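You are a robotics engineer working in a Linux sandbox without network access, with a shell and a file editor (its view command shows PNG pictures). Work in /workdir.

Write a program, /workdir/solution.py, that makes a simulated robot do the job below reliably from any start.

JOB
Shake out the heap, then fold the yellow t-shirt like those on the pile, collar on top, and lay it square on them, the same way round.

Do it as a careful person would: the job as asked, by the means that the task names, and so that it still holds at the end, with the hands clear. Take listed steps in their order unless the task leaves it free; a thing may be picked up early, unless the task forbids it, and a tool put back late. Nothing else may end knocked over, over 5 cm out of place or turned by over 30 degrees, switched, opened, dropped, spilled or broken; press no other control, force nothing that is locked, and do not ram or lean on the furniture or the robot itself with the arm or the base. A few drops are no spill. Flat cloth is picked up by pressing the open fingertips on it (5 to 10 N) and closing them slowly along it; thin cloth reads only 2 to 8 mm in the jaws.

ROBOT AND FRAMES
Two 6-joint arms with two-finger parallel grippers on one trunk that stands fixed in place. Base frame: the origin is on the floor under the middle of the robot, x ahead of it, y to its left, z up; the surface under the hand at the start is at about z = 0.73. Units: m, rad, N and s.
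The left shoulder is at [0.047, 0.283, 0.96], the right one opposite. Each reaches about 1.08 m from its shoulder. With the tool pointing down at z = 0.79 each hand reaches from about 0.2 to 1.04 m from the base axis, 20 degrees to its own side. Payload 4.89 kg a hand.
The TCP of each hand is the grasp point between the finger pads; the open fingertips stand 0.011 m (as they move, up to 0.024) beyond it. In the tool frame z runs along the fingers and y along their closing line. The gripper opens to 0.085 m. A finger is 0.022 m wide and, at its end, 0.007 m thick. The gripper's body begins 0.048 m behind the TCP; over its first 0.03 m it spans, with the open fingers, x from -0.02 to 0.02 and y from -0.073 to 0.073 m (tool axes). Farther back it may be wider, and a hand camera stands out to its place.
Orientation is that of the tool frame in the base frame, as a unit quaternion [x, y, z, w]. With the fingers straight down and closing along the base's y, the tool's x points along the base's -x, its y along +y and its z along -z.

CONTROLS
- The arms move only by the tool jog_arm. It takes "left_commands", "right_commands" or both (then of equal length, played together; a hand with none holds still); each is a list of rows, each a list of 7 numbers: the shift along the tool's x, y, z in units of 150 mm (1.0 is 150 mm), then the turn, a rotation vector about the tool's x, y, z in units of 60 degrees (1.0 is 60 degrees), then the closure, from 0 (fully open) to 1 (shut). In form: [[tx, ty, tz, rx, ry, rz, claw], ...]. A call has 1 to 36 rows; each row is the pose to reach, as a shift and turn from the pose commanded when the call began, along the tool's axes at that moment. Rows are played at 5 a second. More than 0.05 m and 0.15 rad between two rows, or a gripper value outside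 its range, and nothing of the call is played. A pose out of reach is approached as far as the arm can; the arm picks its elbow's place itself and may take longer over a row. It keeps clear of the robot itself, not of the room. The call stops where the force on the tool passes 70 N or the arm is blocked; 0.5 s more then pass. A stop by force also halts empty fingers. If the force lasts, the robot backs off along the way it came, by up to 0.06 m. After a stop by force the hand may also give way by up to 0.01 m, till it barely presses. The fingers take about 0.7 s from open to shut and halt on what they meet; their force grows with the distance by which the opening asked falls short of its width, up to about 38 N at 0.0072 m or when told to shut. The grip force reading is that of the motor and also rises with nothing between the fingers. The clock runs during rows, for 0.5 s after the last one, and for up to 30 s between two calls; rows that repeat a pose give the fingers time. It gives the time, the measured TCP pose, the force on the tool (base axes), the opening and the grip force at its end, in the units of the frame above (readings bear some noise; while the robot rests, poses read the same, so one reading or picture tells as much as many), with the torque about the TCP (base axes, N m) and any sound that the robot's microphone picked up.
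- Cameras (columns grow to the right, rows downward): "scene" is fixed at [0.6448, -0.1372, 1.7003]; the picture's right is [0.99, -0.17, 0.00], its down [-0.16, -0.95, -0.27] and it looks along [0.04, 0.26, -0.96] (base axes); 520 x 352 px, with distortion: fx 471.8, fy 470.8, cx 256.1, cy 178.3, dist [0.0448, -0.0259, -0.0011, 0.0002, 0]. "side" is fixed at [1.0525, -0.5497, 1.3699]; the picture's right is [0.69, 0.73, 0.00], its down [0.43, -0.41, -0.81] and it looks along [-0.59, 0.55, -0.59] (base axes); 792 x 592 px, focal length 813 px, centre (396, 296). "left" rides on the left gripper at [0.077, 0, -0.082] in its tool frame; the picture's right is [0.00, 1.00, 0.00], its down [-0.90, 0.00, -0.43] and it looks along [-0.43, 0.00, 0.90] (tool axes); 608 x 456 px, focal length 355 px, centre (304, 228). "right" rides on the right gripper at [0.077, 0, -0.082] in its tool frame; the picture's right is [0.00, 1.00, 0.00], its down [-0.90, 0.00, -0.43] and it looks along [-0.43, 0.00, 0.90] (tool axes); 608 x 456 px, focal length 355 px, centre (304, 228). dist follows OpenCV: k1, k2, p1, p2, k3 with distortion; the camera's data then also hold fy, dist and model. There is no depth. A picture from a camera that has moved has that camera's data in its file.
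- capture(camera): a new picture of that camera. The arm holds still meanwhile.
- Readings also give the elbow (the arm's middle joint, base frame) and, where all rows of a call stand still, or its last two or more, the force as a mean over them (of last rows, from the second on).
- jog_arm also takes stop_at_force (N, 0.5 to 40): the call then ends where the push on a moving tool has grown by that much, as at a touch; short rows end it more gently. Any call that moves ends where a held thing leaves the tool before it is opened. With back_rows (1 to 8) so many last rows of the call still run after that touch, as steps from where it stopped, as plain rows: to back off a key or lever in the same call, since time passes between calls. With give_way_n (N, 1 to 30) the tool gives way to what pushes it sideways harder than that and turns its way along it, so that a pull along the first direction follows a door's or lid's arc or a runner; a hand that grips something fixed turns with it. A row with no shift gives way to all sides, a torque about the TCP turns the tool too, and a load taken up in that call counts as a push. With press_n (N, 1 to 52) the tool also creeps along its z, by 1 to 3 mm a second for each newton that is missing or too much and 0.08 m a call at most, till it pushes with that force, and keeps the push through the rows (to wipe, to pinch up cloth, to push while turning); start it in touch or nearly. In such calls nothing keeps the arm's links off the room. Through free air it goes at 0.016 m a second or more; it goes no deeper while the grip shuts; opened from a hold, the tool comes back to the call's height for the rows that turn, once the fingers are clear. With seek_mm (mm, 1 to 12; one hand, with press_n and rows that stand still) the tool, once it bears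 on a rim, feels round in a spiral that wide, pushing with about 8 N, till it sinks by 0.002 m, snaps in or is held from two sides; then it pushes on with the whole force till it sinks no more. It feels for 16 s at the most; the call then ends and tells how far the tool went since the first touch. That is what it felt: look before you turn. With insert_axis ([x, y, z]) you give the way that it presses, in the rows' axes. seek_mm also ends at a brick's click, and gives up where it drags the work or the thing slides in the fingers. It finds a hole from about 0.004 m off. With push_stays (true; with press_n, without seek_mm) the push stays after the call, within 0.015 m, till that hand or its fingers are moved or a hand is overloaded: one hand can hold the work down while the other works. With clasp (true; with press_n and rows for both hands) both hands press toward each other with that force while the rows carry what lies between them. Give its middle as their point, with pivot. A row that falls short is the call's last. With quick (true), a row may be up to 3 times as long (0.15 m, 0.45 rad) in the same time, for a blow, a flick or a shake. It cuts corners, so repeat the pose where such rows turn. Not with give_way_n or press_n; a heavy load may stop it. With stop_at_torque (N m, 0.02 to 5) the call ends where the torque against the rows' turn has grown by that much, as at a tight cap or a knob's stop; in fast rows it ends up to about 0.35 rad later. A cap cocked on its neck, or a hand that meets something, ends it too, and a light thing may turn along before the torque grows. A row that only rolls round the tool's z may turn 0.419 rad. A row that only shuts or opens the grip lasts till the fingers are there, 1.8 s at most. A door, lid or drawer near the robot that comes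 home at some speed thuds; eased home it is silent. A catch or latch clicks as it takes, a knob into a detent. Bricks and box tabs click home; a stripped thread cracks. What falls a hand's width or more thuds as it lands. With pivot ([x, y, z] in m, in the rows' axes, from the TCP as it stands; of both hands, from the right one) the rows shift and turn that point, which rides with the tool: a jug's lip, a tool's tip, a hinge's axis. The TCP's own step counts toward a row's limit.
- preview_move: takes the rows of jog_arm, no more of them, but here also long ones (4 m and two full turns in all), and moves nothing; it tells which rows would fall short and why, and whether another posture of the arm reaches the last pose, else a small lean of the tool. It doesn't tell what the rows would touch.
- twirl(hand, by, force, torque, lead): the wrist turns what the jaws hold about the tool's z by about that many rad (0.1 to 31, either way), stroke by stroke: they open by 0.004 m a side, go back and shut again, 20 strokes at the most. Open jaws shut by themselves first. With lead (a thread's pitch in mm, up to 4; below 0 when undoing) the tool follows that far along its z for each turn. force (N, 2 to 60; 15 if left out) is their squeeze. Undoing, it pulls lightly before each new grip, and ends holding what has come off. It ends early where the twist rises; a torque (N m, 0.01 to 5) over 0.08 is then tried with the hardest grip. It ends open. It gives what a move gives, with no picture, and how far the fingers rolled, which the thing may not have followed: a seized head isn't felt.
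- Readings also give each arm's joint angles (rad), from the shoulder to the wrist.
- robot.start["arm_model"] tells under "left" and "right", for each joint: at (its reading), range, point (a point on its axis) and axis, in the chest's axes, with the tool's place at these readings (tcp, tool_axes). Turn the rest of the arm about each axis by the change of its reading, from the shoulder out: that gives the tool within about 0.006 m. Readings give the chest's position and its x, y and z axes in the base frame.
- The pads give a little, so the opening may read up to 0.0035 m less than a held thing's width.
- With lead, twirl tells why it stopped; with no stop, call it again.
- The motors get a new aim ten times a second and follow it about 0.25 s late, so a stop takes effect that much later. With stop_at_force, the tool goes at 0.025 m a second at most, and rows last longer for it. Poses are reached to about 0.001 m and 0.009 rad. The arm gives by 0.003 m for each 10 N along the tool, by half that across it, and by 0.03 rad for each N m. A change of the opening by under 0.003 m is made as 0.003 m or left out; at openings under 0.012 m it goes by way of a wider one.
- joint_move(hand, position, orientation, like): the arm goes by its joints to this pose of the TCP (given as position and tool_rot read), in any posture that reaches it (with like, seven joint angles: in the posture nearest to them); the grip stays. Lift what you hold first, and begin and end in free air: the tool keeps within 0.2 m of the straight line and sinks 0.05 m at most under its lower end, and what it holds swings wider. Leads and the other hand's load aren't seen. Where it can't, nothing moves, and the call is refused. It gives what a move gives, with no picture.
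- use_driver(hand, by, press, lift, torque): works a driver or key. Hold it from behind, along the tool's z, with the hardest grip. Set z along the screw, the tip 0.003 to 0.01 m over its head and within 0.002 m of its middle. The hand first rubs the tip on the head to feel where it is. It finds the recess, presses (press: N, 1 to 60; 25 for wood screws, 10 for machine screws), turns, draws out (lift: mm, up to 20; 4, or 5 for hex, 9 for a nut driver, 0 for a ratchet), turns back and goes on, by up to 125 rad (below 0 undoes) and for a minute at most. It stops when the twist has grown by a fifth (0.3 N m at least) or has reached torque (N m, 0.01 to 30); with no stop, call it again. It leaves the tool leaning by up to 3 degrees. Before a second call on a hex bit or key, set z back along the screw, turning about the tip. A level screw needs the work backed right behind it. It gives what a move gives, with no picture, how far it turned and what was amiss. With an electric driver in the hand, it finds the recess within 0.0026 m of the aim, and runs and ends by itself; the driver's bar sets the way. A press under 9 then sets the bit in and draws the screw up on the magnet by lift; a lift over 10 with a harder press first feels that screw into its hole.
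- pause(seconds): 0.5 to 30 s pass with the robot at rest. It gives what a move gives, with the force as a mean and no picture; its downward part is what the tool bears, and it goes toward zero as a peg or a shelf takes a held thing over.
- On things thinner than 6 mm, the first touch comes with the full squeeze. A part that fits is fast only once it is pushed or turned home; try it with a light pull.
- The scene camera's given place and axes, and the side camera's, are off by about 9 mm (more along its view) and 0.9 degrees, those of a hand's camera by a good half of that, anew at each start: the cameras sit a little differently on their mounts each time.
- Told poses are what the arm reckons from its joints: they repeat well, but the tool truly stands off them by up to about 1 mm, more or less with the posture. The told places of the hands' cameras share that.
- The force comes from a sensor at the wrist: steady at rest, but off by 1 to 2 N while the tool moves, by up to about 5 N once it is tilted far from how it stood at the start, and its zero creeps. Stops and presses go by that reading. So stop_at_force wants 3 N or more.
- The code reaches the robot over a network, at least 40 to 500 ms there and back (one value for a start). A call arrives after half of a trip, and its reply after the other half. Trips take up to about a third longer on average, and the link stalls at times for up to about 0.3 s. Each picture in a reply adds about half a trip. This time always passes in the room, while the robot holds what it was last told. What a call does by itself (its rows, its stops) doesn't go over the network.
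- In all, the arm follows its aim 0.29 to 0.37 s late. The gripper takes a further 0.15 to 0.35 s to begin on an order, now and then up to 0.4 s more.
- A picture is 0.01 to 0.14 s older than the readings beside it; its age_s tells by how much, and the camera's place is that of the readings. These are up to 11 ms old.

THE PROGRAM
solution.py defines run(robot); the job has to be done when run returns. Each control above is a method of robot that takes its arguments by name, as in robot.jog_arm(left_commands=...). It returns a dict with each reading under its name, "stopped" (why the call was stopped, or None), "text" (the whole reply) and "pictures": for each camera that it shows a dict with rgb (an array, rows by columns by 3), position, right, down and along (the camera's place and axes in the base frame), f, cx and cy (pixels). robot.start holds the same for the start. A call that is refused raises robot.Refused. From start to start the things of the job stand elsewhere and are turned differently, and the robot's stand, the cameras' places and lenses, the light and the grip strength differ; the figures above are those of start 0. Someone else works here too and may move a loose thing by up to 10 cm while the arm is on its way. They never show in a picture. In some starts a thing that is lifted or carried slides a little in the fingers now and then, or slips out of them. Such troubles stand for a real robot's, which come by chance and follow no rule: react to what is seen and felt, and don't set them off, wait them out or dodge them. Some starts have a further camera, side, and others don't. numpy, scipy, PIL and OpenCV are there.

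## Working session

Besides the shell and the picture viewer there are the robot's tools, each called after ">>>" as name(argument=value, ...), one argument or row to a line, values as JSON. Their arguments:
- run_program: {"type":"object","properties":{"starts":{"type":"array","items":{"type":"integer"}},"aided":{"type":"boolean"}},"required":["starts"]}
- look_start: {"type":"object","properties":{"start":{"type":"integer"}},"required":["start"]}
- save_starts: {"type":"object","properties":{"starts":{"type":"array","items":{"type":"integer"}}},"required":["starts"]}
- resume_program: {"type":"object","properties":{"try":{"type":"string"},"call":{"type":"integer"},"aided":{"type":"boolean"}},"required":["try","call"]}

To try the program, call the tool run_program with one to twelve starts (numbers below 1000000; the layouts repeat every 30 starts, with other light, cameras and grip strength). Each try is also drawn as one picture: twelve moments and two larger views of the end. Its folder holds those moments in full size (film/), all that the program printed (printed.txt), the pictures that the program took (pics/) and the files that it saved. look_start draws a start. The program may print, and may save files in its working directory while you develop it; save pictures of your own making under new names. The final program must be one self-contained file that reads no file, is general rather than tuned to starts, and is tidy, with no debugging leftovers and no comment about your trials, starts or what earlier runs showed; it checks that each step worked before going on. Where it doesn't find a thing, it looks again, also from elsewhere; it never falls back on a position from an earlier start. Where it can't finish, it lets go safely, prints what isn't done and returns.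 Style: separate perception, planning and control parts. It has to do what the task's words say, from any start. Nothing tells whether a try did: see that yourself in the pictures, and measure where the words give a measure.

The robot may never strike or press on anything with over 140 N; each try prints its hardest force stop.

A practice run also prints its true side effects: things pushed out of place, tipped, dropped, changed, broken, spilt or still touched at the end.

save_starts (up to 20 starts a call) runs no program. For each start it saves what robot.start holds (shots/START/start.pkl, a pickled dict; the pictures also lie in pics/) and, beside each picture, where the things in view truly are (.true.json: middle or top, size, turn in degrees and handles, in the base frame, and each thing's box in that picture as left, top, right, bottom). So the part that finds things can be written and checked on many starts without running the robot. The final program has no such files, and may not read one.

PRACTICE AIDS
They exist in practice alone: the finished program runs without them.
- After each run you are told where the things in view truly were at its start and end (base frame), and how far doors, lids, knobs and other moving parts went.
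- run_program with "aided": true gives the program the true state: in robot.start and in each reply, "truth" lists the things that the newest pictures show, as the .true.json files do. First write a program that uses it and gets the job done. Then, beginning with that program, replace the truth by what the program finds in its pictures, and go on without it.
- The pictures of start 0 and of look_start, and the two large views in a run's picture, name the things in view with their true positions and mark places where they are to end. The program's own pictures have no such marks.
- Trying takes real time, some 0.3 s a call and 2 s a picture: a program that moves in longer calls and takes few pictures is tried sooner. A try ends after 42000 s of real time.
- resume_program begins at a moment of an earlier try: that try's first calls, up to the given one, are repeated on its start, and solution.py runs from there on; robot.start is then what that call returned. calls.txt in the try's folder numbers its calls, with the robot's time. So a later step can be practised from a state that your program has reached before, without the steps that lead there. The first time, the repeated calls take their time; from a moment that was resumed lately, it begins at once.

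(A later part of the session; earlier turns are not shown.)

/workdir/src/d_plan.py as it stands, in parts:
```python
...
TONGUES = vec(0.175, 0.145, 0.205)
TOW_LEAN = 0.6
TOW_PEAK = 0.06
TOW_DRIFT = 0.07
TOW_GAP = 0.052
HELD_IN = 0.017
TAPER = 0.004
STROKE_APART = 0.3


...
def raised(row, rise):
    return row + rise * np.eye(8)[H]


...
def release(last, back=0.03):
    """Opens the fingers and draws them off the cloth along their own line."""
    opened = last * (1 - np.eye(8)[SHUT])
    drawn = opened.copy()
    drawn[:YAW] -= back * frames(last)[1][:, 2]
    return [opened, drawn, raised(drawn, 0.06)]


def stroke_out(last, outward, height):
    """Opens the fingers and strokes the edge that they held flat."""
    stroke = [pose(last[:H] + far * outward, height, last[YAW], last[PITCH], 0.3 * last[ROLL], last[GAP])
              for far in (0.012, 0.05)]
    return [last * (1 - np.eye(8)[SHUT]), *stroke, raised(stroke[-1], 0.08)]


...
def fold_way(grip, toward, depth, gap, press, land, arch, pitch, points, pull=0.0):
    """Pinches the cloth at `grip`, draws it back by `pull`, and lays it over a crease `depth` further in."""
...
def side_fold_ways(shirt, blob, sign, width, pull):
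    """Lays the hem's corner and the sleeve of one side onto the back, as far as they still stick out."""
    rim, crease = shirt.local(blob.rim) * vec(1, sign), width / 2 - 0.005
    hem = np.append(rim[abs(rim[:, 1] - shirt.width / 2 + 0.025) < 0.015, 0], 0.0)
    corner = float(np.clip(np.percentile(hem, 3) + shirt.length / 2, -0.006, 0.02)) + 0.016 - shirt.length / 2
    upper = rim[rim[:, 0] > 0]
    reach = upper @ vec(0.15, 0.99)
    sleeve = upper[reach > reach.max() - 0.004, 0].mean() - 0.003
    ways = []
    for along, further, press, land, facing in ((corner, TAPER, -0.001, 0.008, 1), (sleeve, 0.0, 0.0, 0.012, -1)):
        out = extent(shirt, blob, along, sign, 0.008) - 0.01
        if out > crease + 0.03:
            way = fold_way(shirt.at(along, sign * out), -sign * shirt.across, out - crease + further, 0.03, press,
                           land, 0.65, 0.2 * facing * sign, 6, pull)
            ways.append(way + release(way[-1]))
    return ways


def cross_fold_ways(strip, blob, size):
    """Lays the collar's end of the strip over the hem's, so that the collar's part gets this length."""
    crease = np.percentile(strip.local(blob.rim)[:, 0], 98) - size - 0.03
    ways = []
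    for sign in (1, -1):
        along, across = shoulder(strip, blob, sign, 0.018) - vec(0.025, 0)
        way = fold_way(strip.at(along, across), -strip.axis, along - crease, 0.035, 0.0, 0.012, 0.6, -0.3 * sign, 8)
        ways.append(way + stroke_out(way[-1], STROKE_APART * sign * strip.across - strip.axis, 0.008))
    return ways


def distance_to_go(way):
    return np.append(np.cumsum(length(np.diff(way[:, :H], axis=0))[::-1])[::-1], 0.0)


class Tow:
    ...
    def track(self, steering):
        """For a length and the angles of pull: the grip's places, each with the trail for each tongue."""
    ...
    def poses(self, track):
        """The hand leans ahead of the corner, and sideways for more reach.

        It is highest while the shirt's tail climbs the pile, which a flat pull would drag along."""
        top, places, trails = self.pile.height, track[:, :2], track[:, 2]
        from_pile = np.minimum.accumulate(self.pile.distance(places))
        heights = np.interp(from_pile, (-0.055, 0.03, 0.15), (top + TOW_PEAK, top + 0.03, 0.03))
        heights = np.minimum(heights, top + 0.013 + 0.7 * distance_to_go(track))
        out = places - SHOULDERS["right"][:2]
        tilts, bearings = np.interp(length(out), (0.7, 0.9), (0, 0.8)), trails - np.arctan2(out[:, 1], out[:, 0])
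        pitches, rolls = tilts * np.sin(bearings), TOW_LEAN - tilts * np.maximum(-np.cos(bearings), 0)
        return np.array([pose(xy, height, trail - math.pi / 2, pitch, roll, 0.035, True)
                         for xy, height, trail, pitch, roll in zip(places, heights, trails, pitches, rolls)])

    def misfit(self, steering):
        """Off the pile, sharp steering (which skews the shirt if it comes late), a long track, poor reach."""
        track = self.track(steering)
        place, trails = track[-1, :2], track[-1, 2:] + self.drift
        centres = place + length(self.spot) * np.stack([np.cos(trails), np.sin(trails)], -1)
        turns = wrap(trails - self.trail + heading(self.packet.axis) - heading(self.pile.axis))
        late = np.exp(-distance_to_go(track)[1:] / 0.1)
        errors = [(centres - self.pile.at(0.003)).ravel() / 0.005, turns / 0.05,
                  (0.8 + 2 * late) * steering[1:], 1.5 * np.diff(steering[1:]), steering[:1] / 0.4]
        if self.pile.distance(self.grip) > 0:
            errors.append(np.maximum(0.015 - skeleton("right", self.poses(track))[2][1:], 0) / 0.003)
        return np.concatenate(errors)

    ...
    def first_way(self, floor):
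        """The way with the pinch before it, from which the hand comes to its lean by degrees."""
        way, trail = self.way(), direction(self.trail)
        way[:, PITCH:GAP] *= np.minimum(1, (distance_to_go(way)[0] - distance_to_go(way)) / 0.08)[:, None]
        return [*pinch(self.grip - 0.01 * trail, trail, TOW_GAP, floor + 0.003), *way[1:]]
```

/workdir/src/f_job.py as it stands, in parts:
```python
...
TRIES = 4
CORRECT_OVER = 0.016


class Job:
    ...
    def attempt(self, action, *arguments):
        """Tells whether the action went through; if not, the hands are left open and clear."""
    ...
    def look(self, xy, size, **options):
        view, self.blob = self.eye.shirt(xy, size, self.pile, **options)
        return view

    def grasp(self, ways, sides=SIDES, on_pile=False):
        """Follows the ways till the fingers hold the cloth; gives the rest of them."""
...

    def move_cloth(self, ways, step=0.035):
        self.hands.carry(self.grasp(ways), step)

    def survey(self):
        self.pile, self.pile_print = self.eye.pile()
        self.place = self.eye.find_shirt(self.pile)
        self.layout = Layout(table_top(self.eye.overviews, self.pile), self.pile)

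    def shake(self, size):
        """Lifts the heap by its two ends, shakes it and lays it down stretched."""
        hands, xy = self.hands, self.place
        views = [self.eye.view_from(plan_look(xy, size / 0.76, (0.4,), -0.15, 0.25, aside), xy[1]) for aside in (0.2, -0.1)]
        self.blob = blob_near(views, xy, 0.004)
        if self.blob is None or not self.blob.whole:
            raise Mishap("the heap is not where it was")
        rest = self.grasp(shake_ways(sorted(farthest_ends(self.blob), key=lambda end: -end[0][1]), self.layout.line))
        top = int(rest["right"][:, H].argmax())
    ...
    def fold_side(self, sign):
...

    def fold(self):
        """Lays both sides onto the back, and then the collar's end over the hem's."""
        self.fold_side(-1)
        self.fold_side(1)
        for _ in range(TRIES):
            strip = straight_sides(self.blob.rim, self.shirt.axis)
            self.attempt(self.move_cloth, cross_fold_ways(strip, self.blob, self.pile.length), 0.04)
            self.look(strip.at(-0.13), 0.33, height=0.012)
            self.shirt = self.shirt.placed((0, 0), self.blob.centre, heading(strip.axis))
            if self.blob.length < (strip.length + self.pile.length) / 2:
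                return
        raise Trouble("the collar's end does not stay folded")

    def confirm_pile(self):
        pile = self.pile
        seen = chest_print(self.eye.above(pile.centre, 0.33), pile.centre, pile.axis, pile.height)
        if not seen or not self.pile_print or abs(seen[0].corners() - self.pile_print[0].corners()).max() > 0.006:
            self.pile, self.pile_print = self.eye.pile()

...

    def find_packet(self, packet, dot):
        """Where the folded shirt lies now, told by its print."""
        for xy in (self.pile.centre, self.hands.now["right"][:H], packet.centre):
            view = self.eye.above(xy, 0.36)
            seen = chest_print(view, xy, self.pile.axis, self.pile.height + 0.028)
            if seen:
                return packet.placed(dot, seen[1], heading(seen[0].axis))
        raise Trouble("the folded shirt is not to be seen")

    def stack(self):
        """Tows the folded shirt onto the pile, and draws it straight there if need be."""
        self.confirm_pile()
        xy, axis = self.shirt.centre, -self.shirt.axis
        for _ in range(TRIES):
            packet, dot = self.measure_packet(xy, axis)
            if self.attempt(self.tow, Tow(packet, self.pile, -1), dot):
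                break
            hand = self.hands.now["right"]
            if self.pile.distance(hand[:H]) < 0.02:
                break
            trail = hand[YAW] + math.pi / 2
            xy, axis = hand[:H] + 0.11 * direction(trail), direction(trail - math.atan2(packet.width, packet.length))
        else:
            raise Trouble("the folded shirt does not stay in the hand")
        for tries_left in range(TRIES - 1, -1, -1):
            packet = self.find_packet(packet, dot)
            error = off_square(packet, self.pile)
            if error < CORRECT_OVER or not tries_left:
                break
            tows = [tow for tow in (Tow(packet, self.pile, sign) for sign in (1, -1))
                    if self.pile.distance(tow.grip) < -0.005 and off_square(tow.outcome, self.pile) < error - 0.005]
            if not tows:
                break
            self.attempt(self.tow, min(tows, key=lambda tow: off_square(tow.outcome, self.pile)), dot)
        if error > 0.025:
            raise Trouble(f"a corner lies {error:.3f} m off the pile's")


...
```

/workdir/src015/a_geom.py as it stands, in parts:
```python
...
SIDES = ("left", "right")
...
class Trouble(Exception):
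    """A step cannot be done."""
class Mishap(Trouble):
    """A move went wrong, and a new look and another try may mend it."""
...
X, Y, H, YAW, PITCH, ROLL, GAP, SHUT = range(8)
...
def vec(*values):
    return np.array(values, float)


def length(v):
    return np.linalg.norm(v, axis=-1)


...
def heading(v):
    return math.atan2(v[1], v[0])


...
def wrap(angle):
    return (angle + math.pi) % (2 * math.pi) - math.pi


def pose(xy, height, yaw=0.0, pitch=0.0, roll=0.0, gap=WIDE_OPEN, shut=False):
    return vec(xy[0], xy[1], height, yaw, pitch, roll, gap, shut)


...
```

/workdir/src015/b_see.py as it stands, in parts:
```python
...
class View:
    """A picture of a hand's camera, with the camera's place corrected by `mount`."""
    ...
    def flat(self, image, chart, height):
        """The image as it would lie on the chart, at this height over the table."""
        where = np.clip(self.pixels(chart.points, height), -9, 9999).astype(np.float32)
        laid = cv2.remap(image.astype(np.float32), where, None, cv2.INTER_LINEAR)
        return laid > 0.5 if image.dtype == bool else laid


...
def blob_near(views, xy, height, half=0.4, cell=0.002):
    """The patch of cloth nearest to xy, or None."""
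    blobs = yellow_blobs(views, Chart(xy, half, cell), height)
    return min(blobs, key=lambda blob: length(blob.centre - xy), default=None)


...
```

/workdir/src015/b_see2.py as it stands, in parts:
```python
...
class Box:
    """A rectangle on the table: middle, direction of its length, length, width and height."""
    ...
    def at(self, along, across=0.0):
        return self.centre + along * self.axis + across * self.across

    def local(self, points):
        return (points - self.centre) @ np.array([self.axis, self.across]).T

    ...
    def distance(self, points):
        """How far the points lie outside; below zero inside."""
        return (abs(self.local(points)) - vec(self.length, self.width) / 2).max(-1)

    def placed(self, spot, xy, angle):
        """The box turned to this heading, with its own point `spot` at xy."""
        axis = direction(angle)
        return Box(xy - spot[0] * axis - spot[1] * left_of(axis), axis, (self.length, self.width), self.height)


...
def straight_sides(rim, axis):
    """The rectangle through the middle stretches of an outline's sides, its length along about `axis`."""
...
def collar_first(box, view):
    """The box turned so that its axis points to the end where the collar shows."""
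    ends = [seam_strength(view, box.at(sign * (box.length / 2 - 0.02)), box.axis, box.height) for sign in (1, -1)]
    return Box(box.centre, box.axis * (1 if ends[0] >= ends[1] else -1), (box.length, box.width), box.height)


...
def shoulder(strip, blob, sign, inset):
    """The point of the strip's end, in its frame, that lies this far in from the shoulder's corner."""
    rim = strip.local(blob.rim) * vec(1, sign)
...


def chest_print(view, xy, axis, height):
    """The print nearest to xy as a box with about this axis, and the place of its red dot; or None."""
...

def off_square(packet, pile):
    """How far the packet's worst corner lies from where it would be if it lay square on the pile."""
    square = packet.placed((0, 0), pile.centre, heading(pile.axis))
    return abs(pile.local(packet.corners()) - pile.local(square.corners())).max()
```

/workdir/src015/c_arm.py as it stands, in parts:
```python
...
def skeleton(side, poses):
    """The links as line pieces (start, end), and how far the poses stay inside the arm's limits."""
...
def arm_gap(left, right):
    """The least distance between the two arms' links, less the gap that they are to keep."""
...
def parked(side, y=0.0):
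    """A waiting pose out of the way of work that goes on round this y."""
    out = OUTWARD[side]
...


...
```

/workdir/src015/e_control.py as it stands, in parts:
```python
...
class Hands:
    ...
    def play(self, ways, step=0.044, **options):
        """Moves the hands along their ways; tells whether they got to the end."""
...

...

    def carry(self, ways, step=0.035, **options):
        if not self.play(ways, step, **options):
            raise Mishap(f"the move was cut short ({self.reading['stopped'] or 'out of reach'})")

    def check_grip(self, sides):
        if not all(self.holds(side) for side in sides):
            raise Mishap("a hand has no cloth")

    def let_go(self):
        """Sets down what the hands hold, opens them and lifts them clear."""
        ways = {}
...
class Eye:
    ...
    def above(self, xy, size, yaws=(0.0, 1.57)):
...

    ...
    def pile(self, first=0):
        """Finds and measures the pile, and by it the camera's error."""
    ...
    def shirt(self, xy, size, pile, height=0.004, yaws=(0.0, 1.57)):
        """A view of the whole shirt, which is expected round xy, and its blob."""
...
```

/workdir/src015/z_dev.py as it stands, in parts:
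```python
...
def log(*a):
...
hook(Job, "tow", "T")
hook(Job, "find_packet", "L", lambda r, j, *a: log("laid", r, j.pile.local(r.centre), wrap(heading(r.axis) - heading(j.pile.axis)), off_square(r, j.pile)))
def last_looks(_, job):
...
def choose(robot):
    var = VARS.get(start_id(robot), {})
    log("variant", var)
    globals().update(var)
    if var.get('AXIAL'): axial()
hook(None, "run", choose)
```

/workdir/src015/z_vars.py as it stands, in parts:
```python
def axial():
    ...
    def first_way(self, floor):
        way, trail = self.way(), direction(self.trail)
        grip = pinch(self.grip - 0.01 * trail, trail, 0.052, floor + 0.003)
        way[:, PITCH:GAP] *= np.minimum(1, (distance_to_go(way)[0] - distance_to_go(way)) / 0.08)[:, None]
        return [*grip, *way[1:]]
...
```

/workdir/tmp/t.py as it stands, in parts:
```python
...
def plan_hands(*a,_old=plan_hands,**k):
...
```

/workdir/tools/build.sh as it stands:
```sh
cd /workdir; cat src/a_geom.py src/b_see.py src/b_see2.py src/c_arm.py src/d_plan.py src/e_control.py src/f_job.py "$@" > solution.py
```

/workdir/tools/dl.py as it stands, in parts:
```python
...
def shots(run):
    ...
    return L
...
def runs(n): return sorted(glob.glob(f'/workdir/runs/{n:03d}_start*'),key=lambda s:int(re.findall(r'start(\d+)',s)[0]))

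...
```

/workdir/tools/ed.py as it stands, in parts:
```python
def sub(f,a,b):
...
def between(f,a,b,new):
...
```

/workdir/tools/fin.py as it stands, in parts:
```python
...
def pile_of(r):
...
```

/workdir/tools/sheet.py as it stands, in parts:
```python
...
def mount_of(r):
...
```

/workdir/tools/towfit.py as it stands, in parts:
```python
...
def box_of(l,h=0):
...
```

```bash
cd /workdir && cp -r src src016 && cat tools/ed.py && cat > tmp/e1.py <<'E'
exec(open('/workdir/tools/ed.py').read())
sub('d_plan.py','''TOW_LEAN = 0.6
TOW_PEAK = 0.06
TOW_DRIFT = 0.07
TOW_GAP = 0.052
HELD_IN = 0.017
TAPER = 0.004
STROKE_APART = 0.3
''','''TOW_LEAN = 0.25
TOW_PEAK = 0.08
TOW_DRIFT = 0.04
HELD_IN = 0.017
''')
sub('d_plan.py','''    """Opens the fingers and strokes the edge that they held flat."""
    stroke = [pose(last[:H] + far * outward, height, last[YAW], last[PITCH], 0.3 * last[ROLL], last[GAP])
              for far in (0.012, 0.05)]
    return [last * (1 - np.eye(8)[SHUT]), *stroke, raised(stroke[-1], 0.08)]
''','''    """Opens the fingers and strokes the edge that they held flat; they part further so that no cloth clings."""
    return [last * (1 - np.eye(8)[SHUT])] + [
        pose(last[:H] + far * outward, height + rise, last[YAW], last[PITCH], 0.3 * last[ROLL], gap)
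        for far, rise, gap in ((0.012, 0.0, 0.026), (0.055, 0.0, 0.042), (0.055, 0.08, 0.06))]
''')
sub('d_plan.py','((corner, TAPER,','((corner, 0.004,')
sub('d_plan.py','STROKE_APART * sign','0.3 * sign')
sub('d_plan.py','''        """The hand leans ahead of the corner, and sideways for more reach.

        It is highest while the shirt's tail climbs the pile, which a flat pull would drag along."""
        top, places, trails = self.pile.height, track[:, :2], track[:, 2]
''','''        """The hand stays steep enough to see the print, tilts for more reach, and leans to lay the corner down.

        It is highest while the shirt's tail climbs the pile, which a flat pull would drag along."""
        top, places, trails, to_go = self.pile.height, track[:, :2], track[:, 2], distance_to_go(track)
''')
sub('d_plan.py','0.7 * distance_to_go(track))','0.7 * to_go)')
sub('d_plan.py','''        pitches, rolls = tilts * np.sin(bearings), TOW_LEAN - tilts * np.maximum(-np.cos(bearings), 0)
''','''        pitches = tilts * np.sin(bearings)
        rolls = np.interp(to_go, (0, 0.05), (0.6, TOW_LEAN)) - tilts * np.maximum(-np.cos(bearings), 0)
''')
sub('d_plan.py','self.pile.at(0.003))','self.pile.at(0.005, -0.004))')
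sub('d_plan.py','trail, TOW_GAP, floor','trail, 0.052, floor')

sub('b_see2.py','''def off_square(packet, pile):''','''def is_neat(blob, axis, pile):
    """Whether a folded shirt is about square and of the pile's size."""
    packet = straight_sides(blob.rim, axis)
    return blob.fill > 0.82 and max(abs(packet.length - pile.length), abs(packet.width - pile.width)) < 0.032


def off_square(packet, pile):''')

sub('f_job.py','''CORRECT_OVER = 0.016
''','''TOLERANCE = 0.025
''')
sub('f_job.py','''    def move_cloth(self, ways, step=0.035):
        self.hands.carry(self.grasp(ways), step)
''','''    def move_cloth(self, ways, step=0.035):
        """Follows the ways; if a hand loses its cloth, the other lays its own back or, when well on, goes on."""
        hands, rest = self.hands, self.grasp(ways)
        if hands.play(rest, step):
            return
        if all(map(hands.holds, rest)):
            raise Mishap(f"the move was cut short ({hands.reading['stopped'] or 'out of reach'})")
        print("A hand has lost its cloth.")
        side, way = next(iter(rest.items()))
        held = int(way[:, SHUT].sum())
        reached = int(length(way[:held, :YAW] - hands.now[side][:YAW]).argmin())
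        if reached >= held / 2:
            hands.carry({side: way[reached + 1:] for side, way in rest.items()}, step)
        else:
            hands.carry({side: [*way[reached::-1], *release(way[0])] for side, way in rest.items()}, step)
''')
E
python3 tmp/e1.py; grep -n "TOLERANCE\|CORRECT_OVER" src/*.py
```

```text
def sub(f,a,b):
    f='/workdir/src/'+f; s=open(f).read(); assert s.count(a)==1,(f,a,s.count(a)); open(f,'w').write(s.replace(a,b))
def between(f,a,b,new):
    f='/workdir/src/'+f; s=open(f).read(); i=s.index(a); j=s.index(b,i+1) if b else len(s); open(f,'w').write(s[:i]+new+s[j:])
src/f_job.py:6:TOLERANCE = 0.025
src/f_job.py:191:            if error < CORRECT_OVER or not tries_left:
src/z_vars.py:3:    2: dict(), 7: dict(), 16: dict(CORRECT_OVER=0.004), 18: dict(),
src/z_vars.py:4:    14: dict(TOW_PEAK=0.08), 26: dict(TOW_PEAK=0.08, CORRECT_OVER=0.004), 20: dict(TOW_PEAK=0.08, TOW_LEAN=0.8), 9: dict(TOW_LEAN=0.8),
src/z_vars.py:5:    5: dict(BIG), 23: dict(BIG, CORRECT_OVER=0.004), 19: dict(BIG, TOW_PEAK=0.08), 1: dict(TOW_LEAN=0.4),
```

```bash
cd /workdir && cat > tmp/e2.py <<'E'
exec(open('/workdir/tools/ed.py').read())
between('f_job.py','    def move_cloth','    def survey','''    def move_cloth(self, ways, step=0.035):
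        """Follows the ways; if a hand loses its cloth, the other goes on when well on its way, else back."""
        hands, rest = self.hands, self.grasp(ways)
        if hands.play(rest, step):
            return
        if not hands.lost_hold():
            raise hands.cut_short()
        side, way = next(iter(rest.items()))
        held = way[way[:, SHUT] > 0, :YAW]
        reached = int(length(held - hands.now[side][:YAW]).argmin())
        if reached < len(held) / 2:
            hands.carry({side: [*way[reached::-1], *release(way[0])] for side, way in rest.items()}, step)
            raise Mishap("a hand has lost its cloth")
        hands.carry({side: way[reached + 1:] for side, way in rest.items()}, step)

''')
between('f_job.py','    def fold(self)','    def confirm_pile','''    def turn_end_over(self, axis, middle, size):
        """Takes the collar's end, which lies toward `axis`, over to the other side; gives the box of the result."""
        box = straight_sides(self.blob.rim, axis)
        self.attempt(self.move_cloth, cross_fold_ways(box, self.blob, self.pile.length), 0.04)
        self.look(box.at(middle), size, height=0.012)
        return straight_sides(self.blob.rim, box.axis)

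    def fold(self):
        """Lays both sides onto the back, and then the collar's end over the hem's; undoes that if it is untidy."""
        for tries_left in range(TRIES - 1, -1, -1):
            self.fold_side(-1)
            self.fold_side(1)
            box = self.turn_end_over(self.shirt.axis, -0.13, 0.33)
            neat = is_neat(box, self.blob, self.pile)
            if not neat and tries_left and box.length < 0.8 * self.shirt.length:
                box = self.turn_end_over(-box.axis, -0.1, 0.42)
                box.axis, box.across = -box.axis, -box.across
            self.shirt = self.shirt.placed((0, 0), box.centre, heading(box.axis))
            if neat:
                return
        raise Trouble("the shirt does not come to lie neatly folded")

''')
sub('f_job.py','''                box = self.turn_end_over(-box.axis, -0.1, 0.42)
                box.axis, box.across = -box.axis, -box.across
''','''                box = self.turn_end_over(-box.axis, -0.1, 0.42).reversed()
''')
sub('b_see2.py','''    def placed(self, spot''','''    def reversed(self):
        return Box(self.centre, -self.axis, (self.length, self.width), self.height)

    def placed(self, spot''')
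sub('b_see2.py','''    return Box(box.centre, box.axis * (1 if ends[0] >= ends[1] else -1), (box.length, box.width), box.height)''','''    return box if ends[0] >= ends[1] else box.reversed()''')
between('b_see2.py','def is_neat','def off_square','''def is_neat(packet, blob, pile):
    """Whether a folded shirt is about square and of the pile's size."""
    return blob.fill > 0.82 and max(abs(packet.length - pile.length), abs(packet.width - pile.width)) < 0.032


''')
sub('e_control.py','''    def carry(self, ways, step=0.035, **options):
        if not self.play(ways, step, **options):
            raise Mishap(f"the move was cut short ({self.reading['stopped'] or 'out of reach'})")
''','''    def carry(self, ways, step=0.035, **options):
        if not self.play(ways, step, **options):
            raise self.cut_short()

    def cut_short(self):
        return Mishap(f"the move was cut short ({self.reading['stopped'] or 'out of reach'})")

    def lost_hold(self):
        return "left the tool" in str(self.reading["stopped"])
''')
between('f_job.py','    def find_packet','    def stack','''    def find_packet(self, packet, dot):
        """Where the folded shirt lies now, told by its print; and how far any cloth reaches beyond the pile."""
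        pile = self.pile
        for xy in (pile.centre, self.hands.now["right"][:H], packet.centre):
            view = self.eye.above(xy, 0.36)
            seen = chest_print(view, xy, pile.axis, pile.height + 0.028)
            if seen:
                overhang = pile.distance(blob_near([view], seen[1], pile.height + 0.015).rim).max()
                return packet.placed(dot, seen[1], heading(seen[0].axis)), overhang
        raise Trouble("the folded shirt is not to be seen")

''')
sub('f_job.py','''            packet = self.find_packet(packet, dot)
            error = off_square(packet, self.pile)
            if error < CORRECT_OVER or not tries_left:''','''            packet, overhang = self.find_packet(packet, dot)
            error = off_square(packet, self.pile)
            if error < TOLERANCE or not tries_left:''')
sub('f_job.py','''        if error > 0.025:
            raise Trouble(f"a corner lies {error:.3f} m off the pile's")''','''        if max(error, overhang - 0.005) > TOLERANCE:
            raise Trouble(f"a corner lies {max(error, overhang):.3f} m off the pile's")''')
sub('z_dev.py','''lambda r, j, *a: log("laid", r, j.pile.local(r.centre), wrap(heading(r.axis) - heading(j.pile.axis)), off_square(r, j.pile)))''','''lambda r, j, *a: log("laid", r[0], j.pile.local(r[0].centre), wrap(heading(r[0].axis) - heading(j.pile.axis)), off_square(r[0], j.pile), r[1]))''')
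sub('z_dev.py','''    if var.get('AXIAL'): axial()
''','''    if var.get('REDO'):
        verdicts, plain = [False], is_neat
        globals()['is_neat'] = lambda *a: verdicts.pop() if verdicts else plain(*a)
''')
E
python3 tmp/e2.py; cat tmp/t.py; cat > tmp/n.py <<'E'
exec(open('/workdir/tools/towfit.py').read())
for n in map(int,sys.argv[1:]):
  for r in runs(n):
    L=shots(r); X=[x for x in L if x['tag']=='X']
    if not [x for x in L if x['tag']=='L']: continue
    P=pile_of(r); m=mount_of(r); lines=open(r+'/log.txt').read().split('\n')
    S=box_of([l for l in lines if l.startswith('strip ')][-1])
    b=blob_near([View(pic(X[-1]),m)],S.at(-0.13),0.012); K=straight_sides(b.rim,S.axis)
    o=[P.distance(blob_near([View(pic(l),m)],P.centre,P.height+0.015).rim).max() for l in L if l['tag']=='L']
    print(n,r.split('start')[1].rjust(2),'%.3f %.3f %.3f'%(K.length-P.length,K.width-P.width,b.fill),is_neat(K,b,P),np.round(o,3))
E
python3 tmp/n.py 14 15 16
```

```text
import sys,os; sys.path.insert(0,'/workdir/tools'); from fake import *
exec(open('/workdir/tools/cases.py').read()); C=cases()
os.chdir('/workdir/tmp'); exec(open('/workdir/solution.py').read()); exec(open('/workdir/tools/synth.py').read())
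ims=[]; _pp=plan_postures; PR=[]
def plan_hands(*a,_old=plan_hands,**k):
    p=_old(*a,**k); PR.append('%s:%.0f'%(DEV['tag'],1000*(leeway(p) if len(p)==2 else skeleton('right',p['right'])[2].min()))); return p
DEF={k:globals()[k] for v in VARS.values() for k in v}
for i in [int(a) for a in sys.argv[1:]] or VARS:
    open("log.txt","w"); PR.clear(); globals().update(DEF)
    f=World(i,C[i][2],tongue=float(os.environ.get('TG',0.175)),blind=bool(os.environ.get('BLIND')))
    t0=time.time(); run(f); print(i,round(f.st['clock']),'%.0fs'%(time.time()-t0),'a%.0f p%.2f'%(math.degrees(DEV['layout'].angle),DEV['layout'].pull),*PR[:6],f.path and 'far %.2f left %.2f'%(np.array(f.path)[:,0].max()-f.x0,f.y0-np.array(f.path)[:,1].max()),[l for l in open('log.txt') if l.startswith('tow')][0][7:-1].replace(' ',''),f.K and '%.0fdeg %s'%(math.degrees(wrap(heading(f.K.axis)-heading(f.P.axis))),f.P.local(f.K.centre).round(3)))
    if f.K:
        ch=Chart((0.7,-0.45),0.6,0.0035); im=np.full((343,343,3),255,np.uint8)
        poly(im,ch,f.P.corners()); poly(im,ch,f.K.corners(),(0,150,0)); poly(im,ch,np.array(f.path),(0,0,255),False); ims.append(label(im,str(i)))
save('/workdir/tmp/a.png',tile(ims,4))
14  0 -0.005 -0.004 0.926 True [0.009]
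14  2 -0.006 0.007 0.906 True [0.034]
14  5 -0.005 0.013 0.913 True [0.014]
14  6 0.002 -0.006 0.915 True [0.012]
14  7 0.000 -0.003 0.925 True [0.027 0.028 0.028 0.029]
14  8 -0.006 0.001 0.926 True [0.011]
14 13 0.005 0.008 0.918 True [0.023]
14 14 -0.010 -0.007 0.930 True [0.011]Traceback (most recent call last):
  File "/workdir/tmp/n.py", line 9, in <module>
    o=[P.distance(blob_near([View(pic(l),m)],P.centre,P.height+0.015).rim).max() for l in L if l['tag']=='L']
                  ^^^^^^^^^^^^^^^^^^^^^^^^^^^^^^^^^^^^^^^^^^^^^^^^^^^^^^^
AttributeError: 'NoneType' object has no attribute 'rim'
```

```bash
cd /workdir && sed -i "s/for l in L if l\['tag'\]=='L'\]$/for l in L if l['tag']=='L' and blob_near([View(pic(l),m)],P.centre,P.height+0.015)]/" tmp/n.py && python3 tmp/n.py 14 15 16; grep -n "class World" -A70 tools/synth.py | head -130
```

```text
14  0 -0.005 -0.004 0.926 True [0.009]
14  2 -0.006 0.007 0.906 True [0.034]
14  5 -0.005 0.013 0.913 True [0.014]
14  6 0.002 -0.006 0.915 True [0.012]
14  7 0.000 -0.003 0.925 True [0.027 0.028 0.028 0.029]
14  8 -0.006 0.001 0.926 True [0.011]
14 13 0.005 0.008 0.918 True [0.023]
14 14 -0.010 -0.007 0.930 True [0.011]
14 16 -0.004 0.015 0.930 True [0.018 0.023]
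14 23 -0.003 -0.006 0.930 True [0.023 0.025 0.025 0.025]
14 26 -0.004 -0.009 0.938 True [0.023]
15  0 0.001 0.005 0.881 True [0.025]
15  2 -0.001 0.006 0.894 True [0.025]
15  5 -0.000 0.003 0.935 True [0.025]
15  6 0.001 -0.002 0.905 True [0.025]
15  7 0.004 0.001 0.937 True [0.029 0.03 ]
15  8 0.016 0.010 0.888 True [0.023]
15 14 0.015 0.007 0.899 True [0.039]
15 16 0.003 0.011 0.911 True [0.036]
15 20 0.014 0.017 0.866 True [0.042]
15 23 -0.000 0.006 0.914 True [0.012]
15 26 0.009 -0.000 0.900 True [0.022]
16  1 0.016 -0.001 0.892 True [0.01]
16  2 0.007 0.017 0.870 True [0.033]
16  5 0.002 -0.007 0.727 False [0.06  0.053]
16  7 0.014 -0.004 0.882 True [0.017]
16  9 -0.008 0.004 0.905 True [0.031]
16 14 0.005 -0.010 0.930 True [0.015]
16 16 0.005 0.013 0.915 True [0.03  0.026]
16 18 0.000 -0.001 0.908 True [0.026 0.013]
16 19 -0.004 0.009 0.894 True [0.016 0.039 0.038]
16 20 0.017 -0.003 0.880 True [0.012]
16 23 -0.005 0.005 0.900 True [0.007]
16 26 0.008 0.004 0.899 True [0.022]
2:class World(Fake):
3-    def __init__(s,i,P,tongue=0.13,blind=False):
4-        Fake.__init__(s,i,picture=lambda s,c:s.scene()); s.P=P; s.done=0; s.shut=False; s.tongue=tongue; s.K=None; s.blind=blind; s.path=[]; s.margin=1
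5-    def jog_arm(s,left_commands=None,right_commands=None,**kw):
6-        p0=np.array(s.st['right_position']);R0=Rot.from_quat(s.st['right_tool_rot']).as_matrix()
7-        for r in right_commands or []:
8-            p=p0+R0@np.array(r[:3])*0.15;R=R0@Rot.from_rotvec(np.array(r[3:6])*math.pi/3).as_matrix(); g=(p+tip_offset(R,0.035))[:2]
9-            shut=r[6]>0.99
10-            if s.done>=5 and shut:
11-                if not s.shut: s.spot=s.K.local(g); s.g=g; s.tr=heading(s.K.centre-g); s.off=s.tr-heading(s.K.axis)
12-                for q in np.linspace(s.g,g,10):
13-                    s.tr=heading(s.g+s.tongue*direction(s.tr)-q); s.g=q
14-                s.K=s.K.placed(s.spot,g,s.tr-s.off); s.path.append(g)
15-            if s.shut and not shut:
16-                s.done+=1
17-                if s.done==5: S=s.S(); s.K=Box(S.at(-0.13),-S.axis,(0.214,0.18))
18-            s.shut=shut
19-        return Fake.jog_arm(s,left_commands,right_commands,**kw)
20-    def S(s):
21-        L=DEV['layout']; S=Box(L.foot-.2*direction(L.angle),-direction(L.angle),(.4,.32))
22-        if s.done>2: S.centre=S.at(0,-L.pull)
23-        return S
24-    def scene(s):
25-        tcp=np.array(s.st['right_position']); rot=Rotation.from_quat(s.st['right_tool_rot']).as_matrix()
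26-        p=dict(position=tcp+rot@vec(.077,0,-.082),right=rot@vec(0,1,0),down=rot@unit(vec(-.9,0,-.43)),along=rot@unit(vec(-.43,0,.9)),f=355,cx=304,cy=228,rgb=np.zeros((456,608,3),np.uint8))
27-        v=View(p); im=p['rgb']; im[:]=(110,100,90)
28-        def fill(pts,h,col): cv2.fillPoly(im,[np.clip(v.pixels(np.array(pts,float),h)*16,-1e6,1e6).astype(np.int32)],col,cv2.LINE_AA,4)
29-        def front(P,h):
30-            fill([P.at(a,b) for a,b in((.01,.037),(.01,-.037),(-.04,-.037),(-.04,.037))],h,(60,110,70))
31-            fill([P.at(-.02+.007*math.cos(a),.007*math.sin(a)) for a in np.arange(0,6.28,.5)],h,(190,85,70))
32-            fill([P.at(a,b) for a,b in((.085,.04),(.085,-.04),(.088,-.04),(.088,.04))],h,(160,135,35))
33-        if v.position[2]>0.95: fill([(s.x0,s.y0),(s.x0+.85,s.y0),(s.x0+.85,-1.3),(s.x0,-1.3)],0,(120,140,130))
34-        Y=(200,170,45); fill(s.P.corners(),.043,Y); front(s.P,.043)
35-        half=[(-.2,.16),(.04,.16),(.04,.2),(.10,.215),(.17,.15),(.2,.06)]; m=lambda h:[(u,-v) for u,v in h[::-1]]; st=[(-.2,.09),(.18,.09),(.2,.06)]
36-        if s.done==0: fill(vec(s.x0+.38,s.y0-.16)+np.array([(-.04,.12),(.07,.07),(.09,-.07),(.0,-.125),(-.08,0)]),.004,Y)
37-        elif s.done==1: fill(DEV['layout'].line+np.array([(0,.21),(.07,.16),(.26,.16),(.26,-.16),(.07,-.16),(0,-.21)]),.004,Y)
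38-        elif s.done<5: fill([s.S().at(*q) for q in {2:half+m(half),3:half+m(st),4:st+m(st)}[s.done]],.004,Y)
39-        else:
40-            up=s.P.distance(s.K.centre)<0.03; h=0.07 if up else 0.012
41-            fill(s.K.corners(),h,Y)
42-            if not (s.blind and s.shut): front(s.K,0.07 if up else 0.025)
43-        return p
```

```bash
cd /workdir && cat > src/z_vars.py <<'E'
VARS = {
    2: dict(), 16: dict(), 9: dict(TOW_LEAN=0.1), 18: dict(TOW_LEAN=0.1),
    3: dict(), 4: dict(TOW_LEAN=0.1), 10: dict(), 12: dict(TOW_LEAN=0.35), 17: dict(), 21: dict(),
    27: dict(REDO=1), 29: dict(REDO=0),
}
E
sh tools/build.sh src/z_dev.py src/z_vars.py && sed -i 's/^DEF={k:globals()\[k\] for/DEF={k:globals().get(k) for/' tmp/t.py && (timeout 560 python3 tmp/t.py $(seq 0 14) > tmp/o1.txt 2>&1; cut -c1-250 tmp/o1.txt)
```

```text
The shirt lies folded on the pile.
0 146 4s a75 p0.08 S1:45 S2:15 F1:8 F2:30 X:4 T:62 far 0.54 left 0.26 [0.96,0.64,0.43,0.13,-0.19,-0.48,-0.69,-0.79,-0.8,-0.77,-0.53,-0.2,0.04]0.00550.0037 -2deg [ 0.016 -0.006]
The shirt lies folded on the pile.
1 145 4s a75 p0.00 S1:45 S2:20 F1:10 F2:36 X:7 T:62 far 0.60 left 0.26 [1.0,0.8,0.44,-0.04,-0.5,-0.79,-0.8,-0.8,-0.8,-0.8,-0.78,-0.35,0.04]0.00560.004 -2deg [ 0.015 -0.005]
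The shirt lies folded on the pile.
2 151 3s a80 p0.08 S1:9 S2:11 F1:9 F2:22 X:4 T:19 far 0.64 left 0.21 [1.2,0.8,0.8,0.48,-0.47,-0.8,-0.8,-0.8,-0.8,-0.8,-0.8,-0.8,-0.32]0.00620.0087 -2deg [ 0.015 -0.006]
The shirt lies folded on the pile.
3 147 4s a90 p0.00 S1:45 S2:14 F1:36 F2:36 X:-0 T:62 far 0.54 left 0.26 [0.92,0.27,0.12,-0.08,-0.31,-0.52,-0.69,-0.78,-0.77,-0.64,-0.41,-0.13,0.05]0.00540.0028 -2deg [ 0.016 -0.005]
The shirt lies folded on the pile.
4 144 4s a90 p0.00 S1:45 S2:14 F1:31 F2:36 X:-0 T:62 far 0.45 left 0.22 [0.8,0.05,-0.07,-0.23,-0.4,-0.56,-0.67,-0.71,-0.66,-0.52,-0.31,-0.1,0.04]0.00550.0036 -2deg [ 0.016 -0.005]
The shirt lies folded on the pile.
5 147 3s a80 p0.08 S1:9 S2:11 F1:14 F2:23 X:4 T:62 far 0.51 left 0.21 [0.89,0.8,0.56,0.17,-0.25,-0.6,-0.8,-0.8,-0.8,-0.8,-0.62,-0.26,0.02]0.00560.0061 -2deg [ 0.015 -0.008]
The shirt lies folded on the pile.
6 147 4s a75 p0.00 S1:45 S2:1 F1:10 F2:36 X:5 T:62 far 0.75 left 0.25 [1.27,0.66,0.41,0.05,-0.32,-0.63,-0.8,-0.8,-0.8,-0.8,-0.78,-0.36,0.04]0.00540.0009 -2deg [ 0.016 -0.005]
The shirt lies folded on the pile.
7 139 4s a90 p0.08 S1:40 S2:4 F1:36 F2:36 X:14 T:11 far 0.55 left 0.31 [0.98,0.8,0.8,0.21,-0.76,-0.8,-0.8,-0.8,-0.8,-0.8,-0.8,-0.8,-0.52]0.01720.0815 -2deg [ 0.016 -0.003]
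The shirt lies folded on the pile.
8 152 4s a80 p0.00 S1:40 S2:6 F1:17 F2:36 X:1 T:17 far 0.65 left 0.34 [1.1,0.8,0.67,0.0,-0.64,-0.8,-0.8,-0.8,-0.8,-0.8,-0.8,-0.66,-0.04]0.00560.0032 -2deg [ 0.015 -0.005]
The shirt lies folded on the pile.
9 144 4s a75 p0.00 S1:45 S2:18 F1:16 F2:36 X:4 T:61 far 0.41 left 0.26 [0.74,0.05,-0.06,-0.21,-0.37,-0.51,-0.6,-0.63,-0.59,-0.46,-0.28,-0.1,0.02]0.00550.0047 -2deg [ 0.015 -0.005]
The shirt lies folded on the pile.
10 143 4s a90 p0.00 S1:45 S2:12 F1:27 F2:36 X:-0 T:62 far 0.42 left 0.22 [0.73,-0.02,-0.14,-0.3,-0.47,-0.61,-0.7,-0.72,-0.65,-0.49,-0.29,-0.08,0.04]0.00550.0042 -2deg [ 0.016 -0.005]
The shirt lies folded on the pile.
11 146 4s a90 p0.00 S1:45 S2:12 F1:25 F2:36 X:-0 T:62 far 0.61 left 0.22 [1.0,0.65,0.35,-0.07,-0.48,-0.77,-0.8,-0.8,-0.8,-0.8,-0.69,-0.27,0.06]0.00550.0023 -2deg [ 0.015 -0.006]
The shirt lies folded on the pile.
12 134 4s a75 p0.00 S1:45 S2:20 F1:11 F2:36 X:5 T:61 far 0.48 left 0.26 [0.77,0.36,0.18,-0.07,-0.33,-0.57,-0.73,-0.8,-0.78,-0.63,-0.39,-0.13,0.03]0.00550.0054 -3deg [ 0.019 -0.006]
Not done: laying it square on the pile; a corner lies 0.031 m off the pile's.
13 134 4s a70 p0.00 S1:21 S2:17 F1:36 F2:36 X:7 T:61 far 0.42 left 0.28 [0.58,-0.13,-0.18,-0.27,-0.34,-0.4,-0.43,-0.42,-0.37,-0.28,-0.17,-0.07,-0.01]0.00550.0056 -4deg [ 0.02  -0.006]
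The shirt lies folded on the pile.
14 133 4s a70 p0.00 S1:19 S2:24 F1:36 F2:36 X:14 T:43 far 0.51 left 0.32 [0.64,0.09,-0.04,-0.22,-0.4,-0.56,-0.66,-0.68,-0.62,-0.48,-0.29,-0.11,0.0]0.00560.0071 -4deg [ 0.019 -0.006]
```

```bash
cd /workdir && sed -i 's/REDO=0/REDO=1/' src/z_vars.py && sh tools/build.sh src/z_dev.py src/z_vars.py && (timeout 560 python3 tmp/t.py 16 17 18 21 27 29 > tmp/o1.txt 2>&1; cut -c1-150 tmp/o1.txt)
```

```text
The shirt lies folded on the pile.
16 151 3s a70 p0.08 S1:18 S2:15 F1:10 F2:12 X:2 T:62 far 0.54 left 0.22 [0.98,0.75,0.53,0.22,-0.12,-0.42,-0.65,-0.78,-0.8,-0.79,-0.56,-0.22,0.03]0.005
The shirt lies folded on the pile.
17 134 4s a75 p0.00 S1:45 S2:20 F1:12 F2:36 X:5 T:61 far 0.50 left 0.26 [0.8,0.47,0.25,-0.08,-0.41,-0.67,-0.8,-0.8,-0.8,-0.76,-0.5,-0.17,0.04]0.00560.
The shirt lies folded on the pile.
18 148 3s a75 p0.00 S1:44 S2:1 F1:5 F2:10 X:6 T:62 far 0.65 left 0.24 [1.08,0.8,0.7,0.2,-0.42,-0.8,-0.8,-0.8,-0.8,-0.8,-0.8,-0.57,-0.03]0.00570.0046 -
The shirt lies folded on the pile.
21 147 4s a75 p0.00 S1:45 S2:18 F1:14 F2:36 X:6 T:62 far 0.67 left 0.26 [1.06,0.78,0.46,0.01,-0.43,-0.76,-0.8,-0.8,-0.8,-0.8,-0.74,-0.31,0.06]0.00540.
The shirt lies folded on the pile.
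27 168 4s a75 p0.00 S1:30 S2:6 F1:12 F2:36 X:3 X:-11 far 0.43 left 0.06 [0.75,0.49,0.37,0.2,0.02,-0.16,-0.3,-0.4,-0.43,-0.39,-0.28,-0.14,-0.04]0.00550
The shirt lies folded on the pile.
29 175 4s a75 p0.00 S1:29 S2:9 F1:16 F2:36 X:2 X:-22 far 0.54 left 0.05 [0.87,0.8,0.65,0.37,0.01,-0.33,-0.57,-0.73,-0.8,-0.8,-0.65,-0.3,-0.02]0.00580.
```

```bash
cd /workdir && cat > tmp/u.py <<'E'
exec(open('/workdir/tools/towfit.py').read())
for r in runs(16):
    L=shots(r); X=[x for x in L if x['tag']=='X']
    P=pile_of(r); m=mount_of(r); lines=open(r+'/log.txt').read().split('\n')
    S=box_of([l for l in lines if l.startswith('strip ')][-1])
    b=blob_near([View(pic(X[-1]),m)],S.at(-0.13),0.012); K=straight_sides(b.rim,-S.axis)
    W=cross_fold_ways(K,b,P.length)
    now={s:parked(s) for s in SIDES}
    try: p=plan_hands(W,now)
    except Trouble as t: print(r,t); continue
    l,rr=(skeleton(s,p[s]) for s in SIDES)
    print(r.split('start')[1],'L',(l[2].min()*1000).round(),l[2].argmin(),'R',(rr[2].min()*1000).round(),rr[2].argmin(),'gap',(arm_gap(l,rr).min()*1000).round(),arm_gap(l,rr).argmin(),len(l[2]),S.local(p['left'][p['left'][:,SHUT]>0][[0,-1],:2]).round(3).tolist())
E
python3 tmp/u.py
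```

```text
1 L 10.0 15 R 36.0 13 gap -4.0 13 19 [[-0.224, -0.09], [0.158, -0.067]]
2 L -4.0 17 R 39.0 13 gap 2.0 18 19 [[-0.212, -0.096], [0.153, -0.083]]
5 L 18.0 13 R 39.0 13 gap 29.0 9 19 [[-0.213, -0.105], [-0.015, -0.089]]
7 L 6.0 2 R 9.0 0 gap 20.0 0 19 [[-0.234, -0.081], [0.155, -0.074]]
9 L -12.0 18 R 40.0 13 gap -25.0 13 19 [[-0.203, -0.071], [0.18, -0.071]]
14 L 39.0 13 R 33.0 0 gap 2.0 13 19 [[-0.217, -0.069], [0.18, -0.057]]
/workdir/runs/016_start16 the cloth is out of the arms' reach
/workdir/runs/016_start18 the cloth is out of the arms' reach
19 L -2.0 18 R 40.0 13 gap 0.0 18 19 [[-0.19, -0.072], [0.177, -0.055]]
20 L 30.0 13 R 31.0 0 gap 22.0 18 19 [[-0.246, -0.083], [0.153, -0.089]]
23 L 10.0 13 R 17.0 0 gap 23.0 18 19 [[-0.196, -0.075], [0.188, -0.051]]
/workdir/runs/016_start26 the cloth is out of the arms' reach
```

```bash
cd /workdir && cat > tmp/e3.py <<'E'
exec(open('/workdir/tools/ed.py').read())
between('d_plan.py','def cross_fold_ways','def distance_to_go','''def cross_fold_ways(strip, blob, size, undoing=False):
    """Lays the collar's end of the strip over the hem's, so that the collar's part gets this length; or back."""
    crease = np.percentile(strip.local(blob.rim)[:, 0], 98) - size - 0.03
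    ways = []
    for sign in (1, -1):
        along, across = shoulder(strip, blob, sign, 0.018) - vec(0.025, 0)
        way = fold_way(strip.at(along, across), -strip.axis, along - crease, 0.035, 0.0, 0.012, 0.6, -0.3 * sign, 8)
        if undoing:
            way = [row * (1 - np.eye(8)[ROLL]) for row in way]
        ways.append(way + (release(way[-1]) if undoing else stroke_out(way[-1], 0.3 * sign * strip.across - strip.axis)))
    return ways


''')
sub('d_plan.py','def stroke_out(last, outward, height):','def stroke_out(last, outward):')
sub('d_plan.py','''height + rise, last[YAW], last[PITCH], 0.3 * last[ROLL], gap)
        for far, rise, gap in ((0.012, 0.0, 0.026), (0.055, 0.0, 0.042), (0.055, 0.08, 0.06))]''','''height, last[YAW], last[PITCH], 0.3 * last[ROLL], gap)
        for far, height, gap in ((0.012, 0.008, 0.026), (0.055, 0.008, 0.042), (0.055, 0.088, 0.06))]''')
between('f_job.py','    def turn_end_over','    def confirm_pile','''    def turn_end_over(self, undoing=False):
        """Takes the collar's end over onto the hem's, or back; gives the box round what lies there then."""
        box = straight_sides(self.blob.rim, self.shirt.axis * (-1 if undoing else 1))
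        self.attempt(self.move_cloth, cross_fold_ways(box, self.blob, self.pile.length, undoing), 0.04)
        self.look(box.at(-0.11 if undoing else -0.13), 0.42 if undoing else 0.33, height=0.012)
        box = straight_sides(self.blob.rim, self.shirt.axis)
        self.shirt = self.shirt.placed((0, 0), box.centre, heading(box.axis))
        return box

    def fold(self):
        """Lays both sides onto the back, and then the collar's end over the hem's; redoes it if it is untidy."""
        for tries_left in range(TRIES - 1, -1, -1):
            self.fold_side(-1)
            self.fold_side(1)
            packet = self.turn_end_over()
            if is_neat(packet, self.blob, self.pile):
                return
            if tries_left and packet.length < 0.8 * self.shirt.length:
                self.turn_end_over(undoing=True)
        raise Trouble("the shirt does not come to lie neatly folded")

''')
sub('b_see2.py','''    def reversed(self):
        return Box(self.centre, -self.axis, (self.length, self.width), self.height)

''','')
sub('b_see2.py','''    return box if ends[0] >= ends[1] else box.reversed()''','''    return box.placed((0, 0), box.centre, heading(box.axis) + math.pi * (ends[1] > ends[0]))''')
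E
python3 tmp/e3.py; sed -i 's/W=cross_fold_ways(K,b,P.length)/W=cross_fold_ways(K,b,P.length,True)/' tmp/u.py; python3 tmp/u.py;  sh tools/build.sh src/z_dev.py src/z_vars.py && (timeout 560 python3 tmp/t.py 2 16 18 27 29 > tmp/o1.txt 2>&1; cut -c1-150 tmp/o1.txt)
```

```text
1 L 59.0 3 R 59.0 3 gap 30.0 0 17 [[-0.224, -0.09], [0.158, -0.067]]
2 L 23.0 16 R 59.0 3 gap 25.0 16 17 [[-0.212, -0.096], [0.153, -0.083]]
5 L 59.0 3 R 59.0 3 gap 29.0 9 17 [[-0.213, -0.105], [-0.015, -0.089]]
7 L 59.0 3 R 59.0 3 gap 20.0 0 17 [[-0.235, 0.049], [0.151, 0.056]]
9 L 59.0 3 R 59.0 3 gap 28.0 16 17 [[-0.203, -0.071], [0.18, -0.071]]
14 L 59.0 3 R 33.0 0 gap 19.0 0 17 [[-0.217, -0.069], [0.18, -0.057]]
16 L 17.0 13 R 59.0 3 gap -0.0 16 17 [[-0.214, -0.071], [0.182, -0.078]]
18 L -8.0 16 R 59.0 3 gap -12.0 16 17 [[-0.206, -0.068], [0.18, -0.068]]
19 L 59.0 3 R 59.0 3 gap 35.0 0 17 [[-0.19, -0.072], [0.177, -0.055]]
20 L 50.0 3 R 31.0 0 gap 31.0 9 17 [[-0.246, -0.083], [0.153, -0.089]]
23 L 59.0 3 R 17.0 0 gap 23.0 0 17 [[-0.196, -0.075], [0.188, -0.051]]
26 L 59.0 3 R 59.0 3 gap 17.0 16 17 [[-0.222, -0.085], [0.164, -0.087]]
The shirt lies folded on the pile.
2 151 3s a80 p0.08 S1:9 S2:11 F1:9 F2:22 X:4 T:19 far 0.64 left 0.21 [1.2,0.8,0.8,0.48,-0.47,-0.8,-0.8,-0.8,-0.8,-0.8,-0.8,-0.8,-0.32]0.00620.0087 -2d
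The shirt lies folded on the pile.
16 151 3s a70 p0.08 S1:18 S2:15 F1:10 F2:12 X:2 T:62 far 0.54 left 0.22 [0.98,0.75,0.53,0.22,-0.12,-0.42,-0.65,-0.78,-0.8,-0.79,-0.56,-0.22,0.03]0.005
The shirt lies folded on the pile.
18 148 3s a75 p0.00 S1:44 S2:1 F1:5 F2:10 X:6 T:62 far 0.65 left 0.24 [1.08,0.8,0.7,0.2,-0.42,-0.8,-0.8,-0.8,-0.8,-0.8,-0.8,-0.57,-0.03]0.00570.0046 -
The shirt lies folded on the pile.
27 167 5s a75 p0.00 S1:30 S2:6 F1:12 F2:36 X:3 X:35 far 0.43 left 0.06 [0.75,0.49,0.37,0.2,0.02,-0.16,-0.3,-0.4,-0.43,-0.39,-0.28,-0.14,-0.04]0.00550.
The shirt lies folded on the pile.
29 172 5s a75 p0.00 S1:29 S2:9 F1:16 F2:36 X:2 X:35 far 0.55 left 0.05 [0.89,0.8,0.72,0.41,0.02,-0.37,-0.66,-0.79,-0.8,-0.8,-0.61,-0.26,0.0]0.00560.00
```

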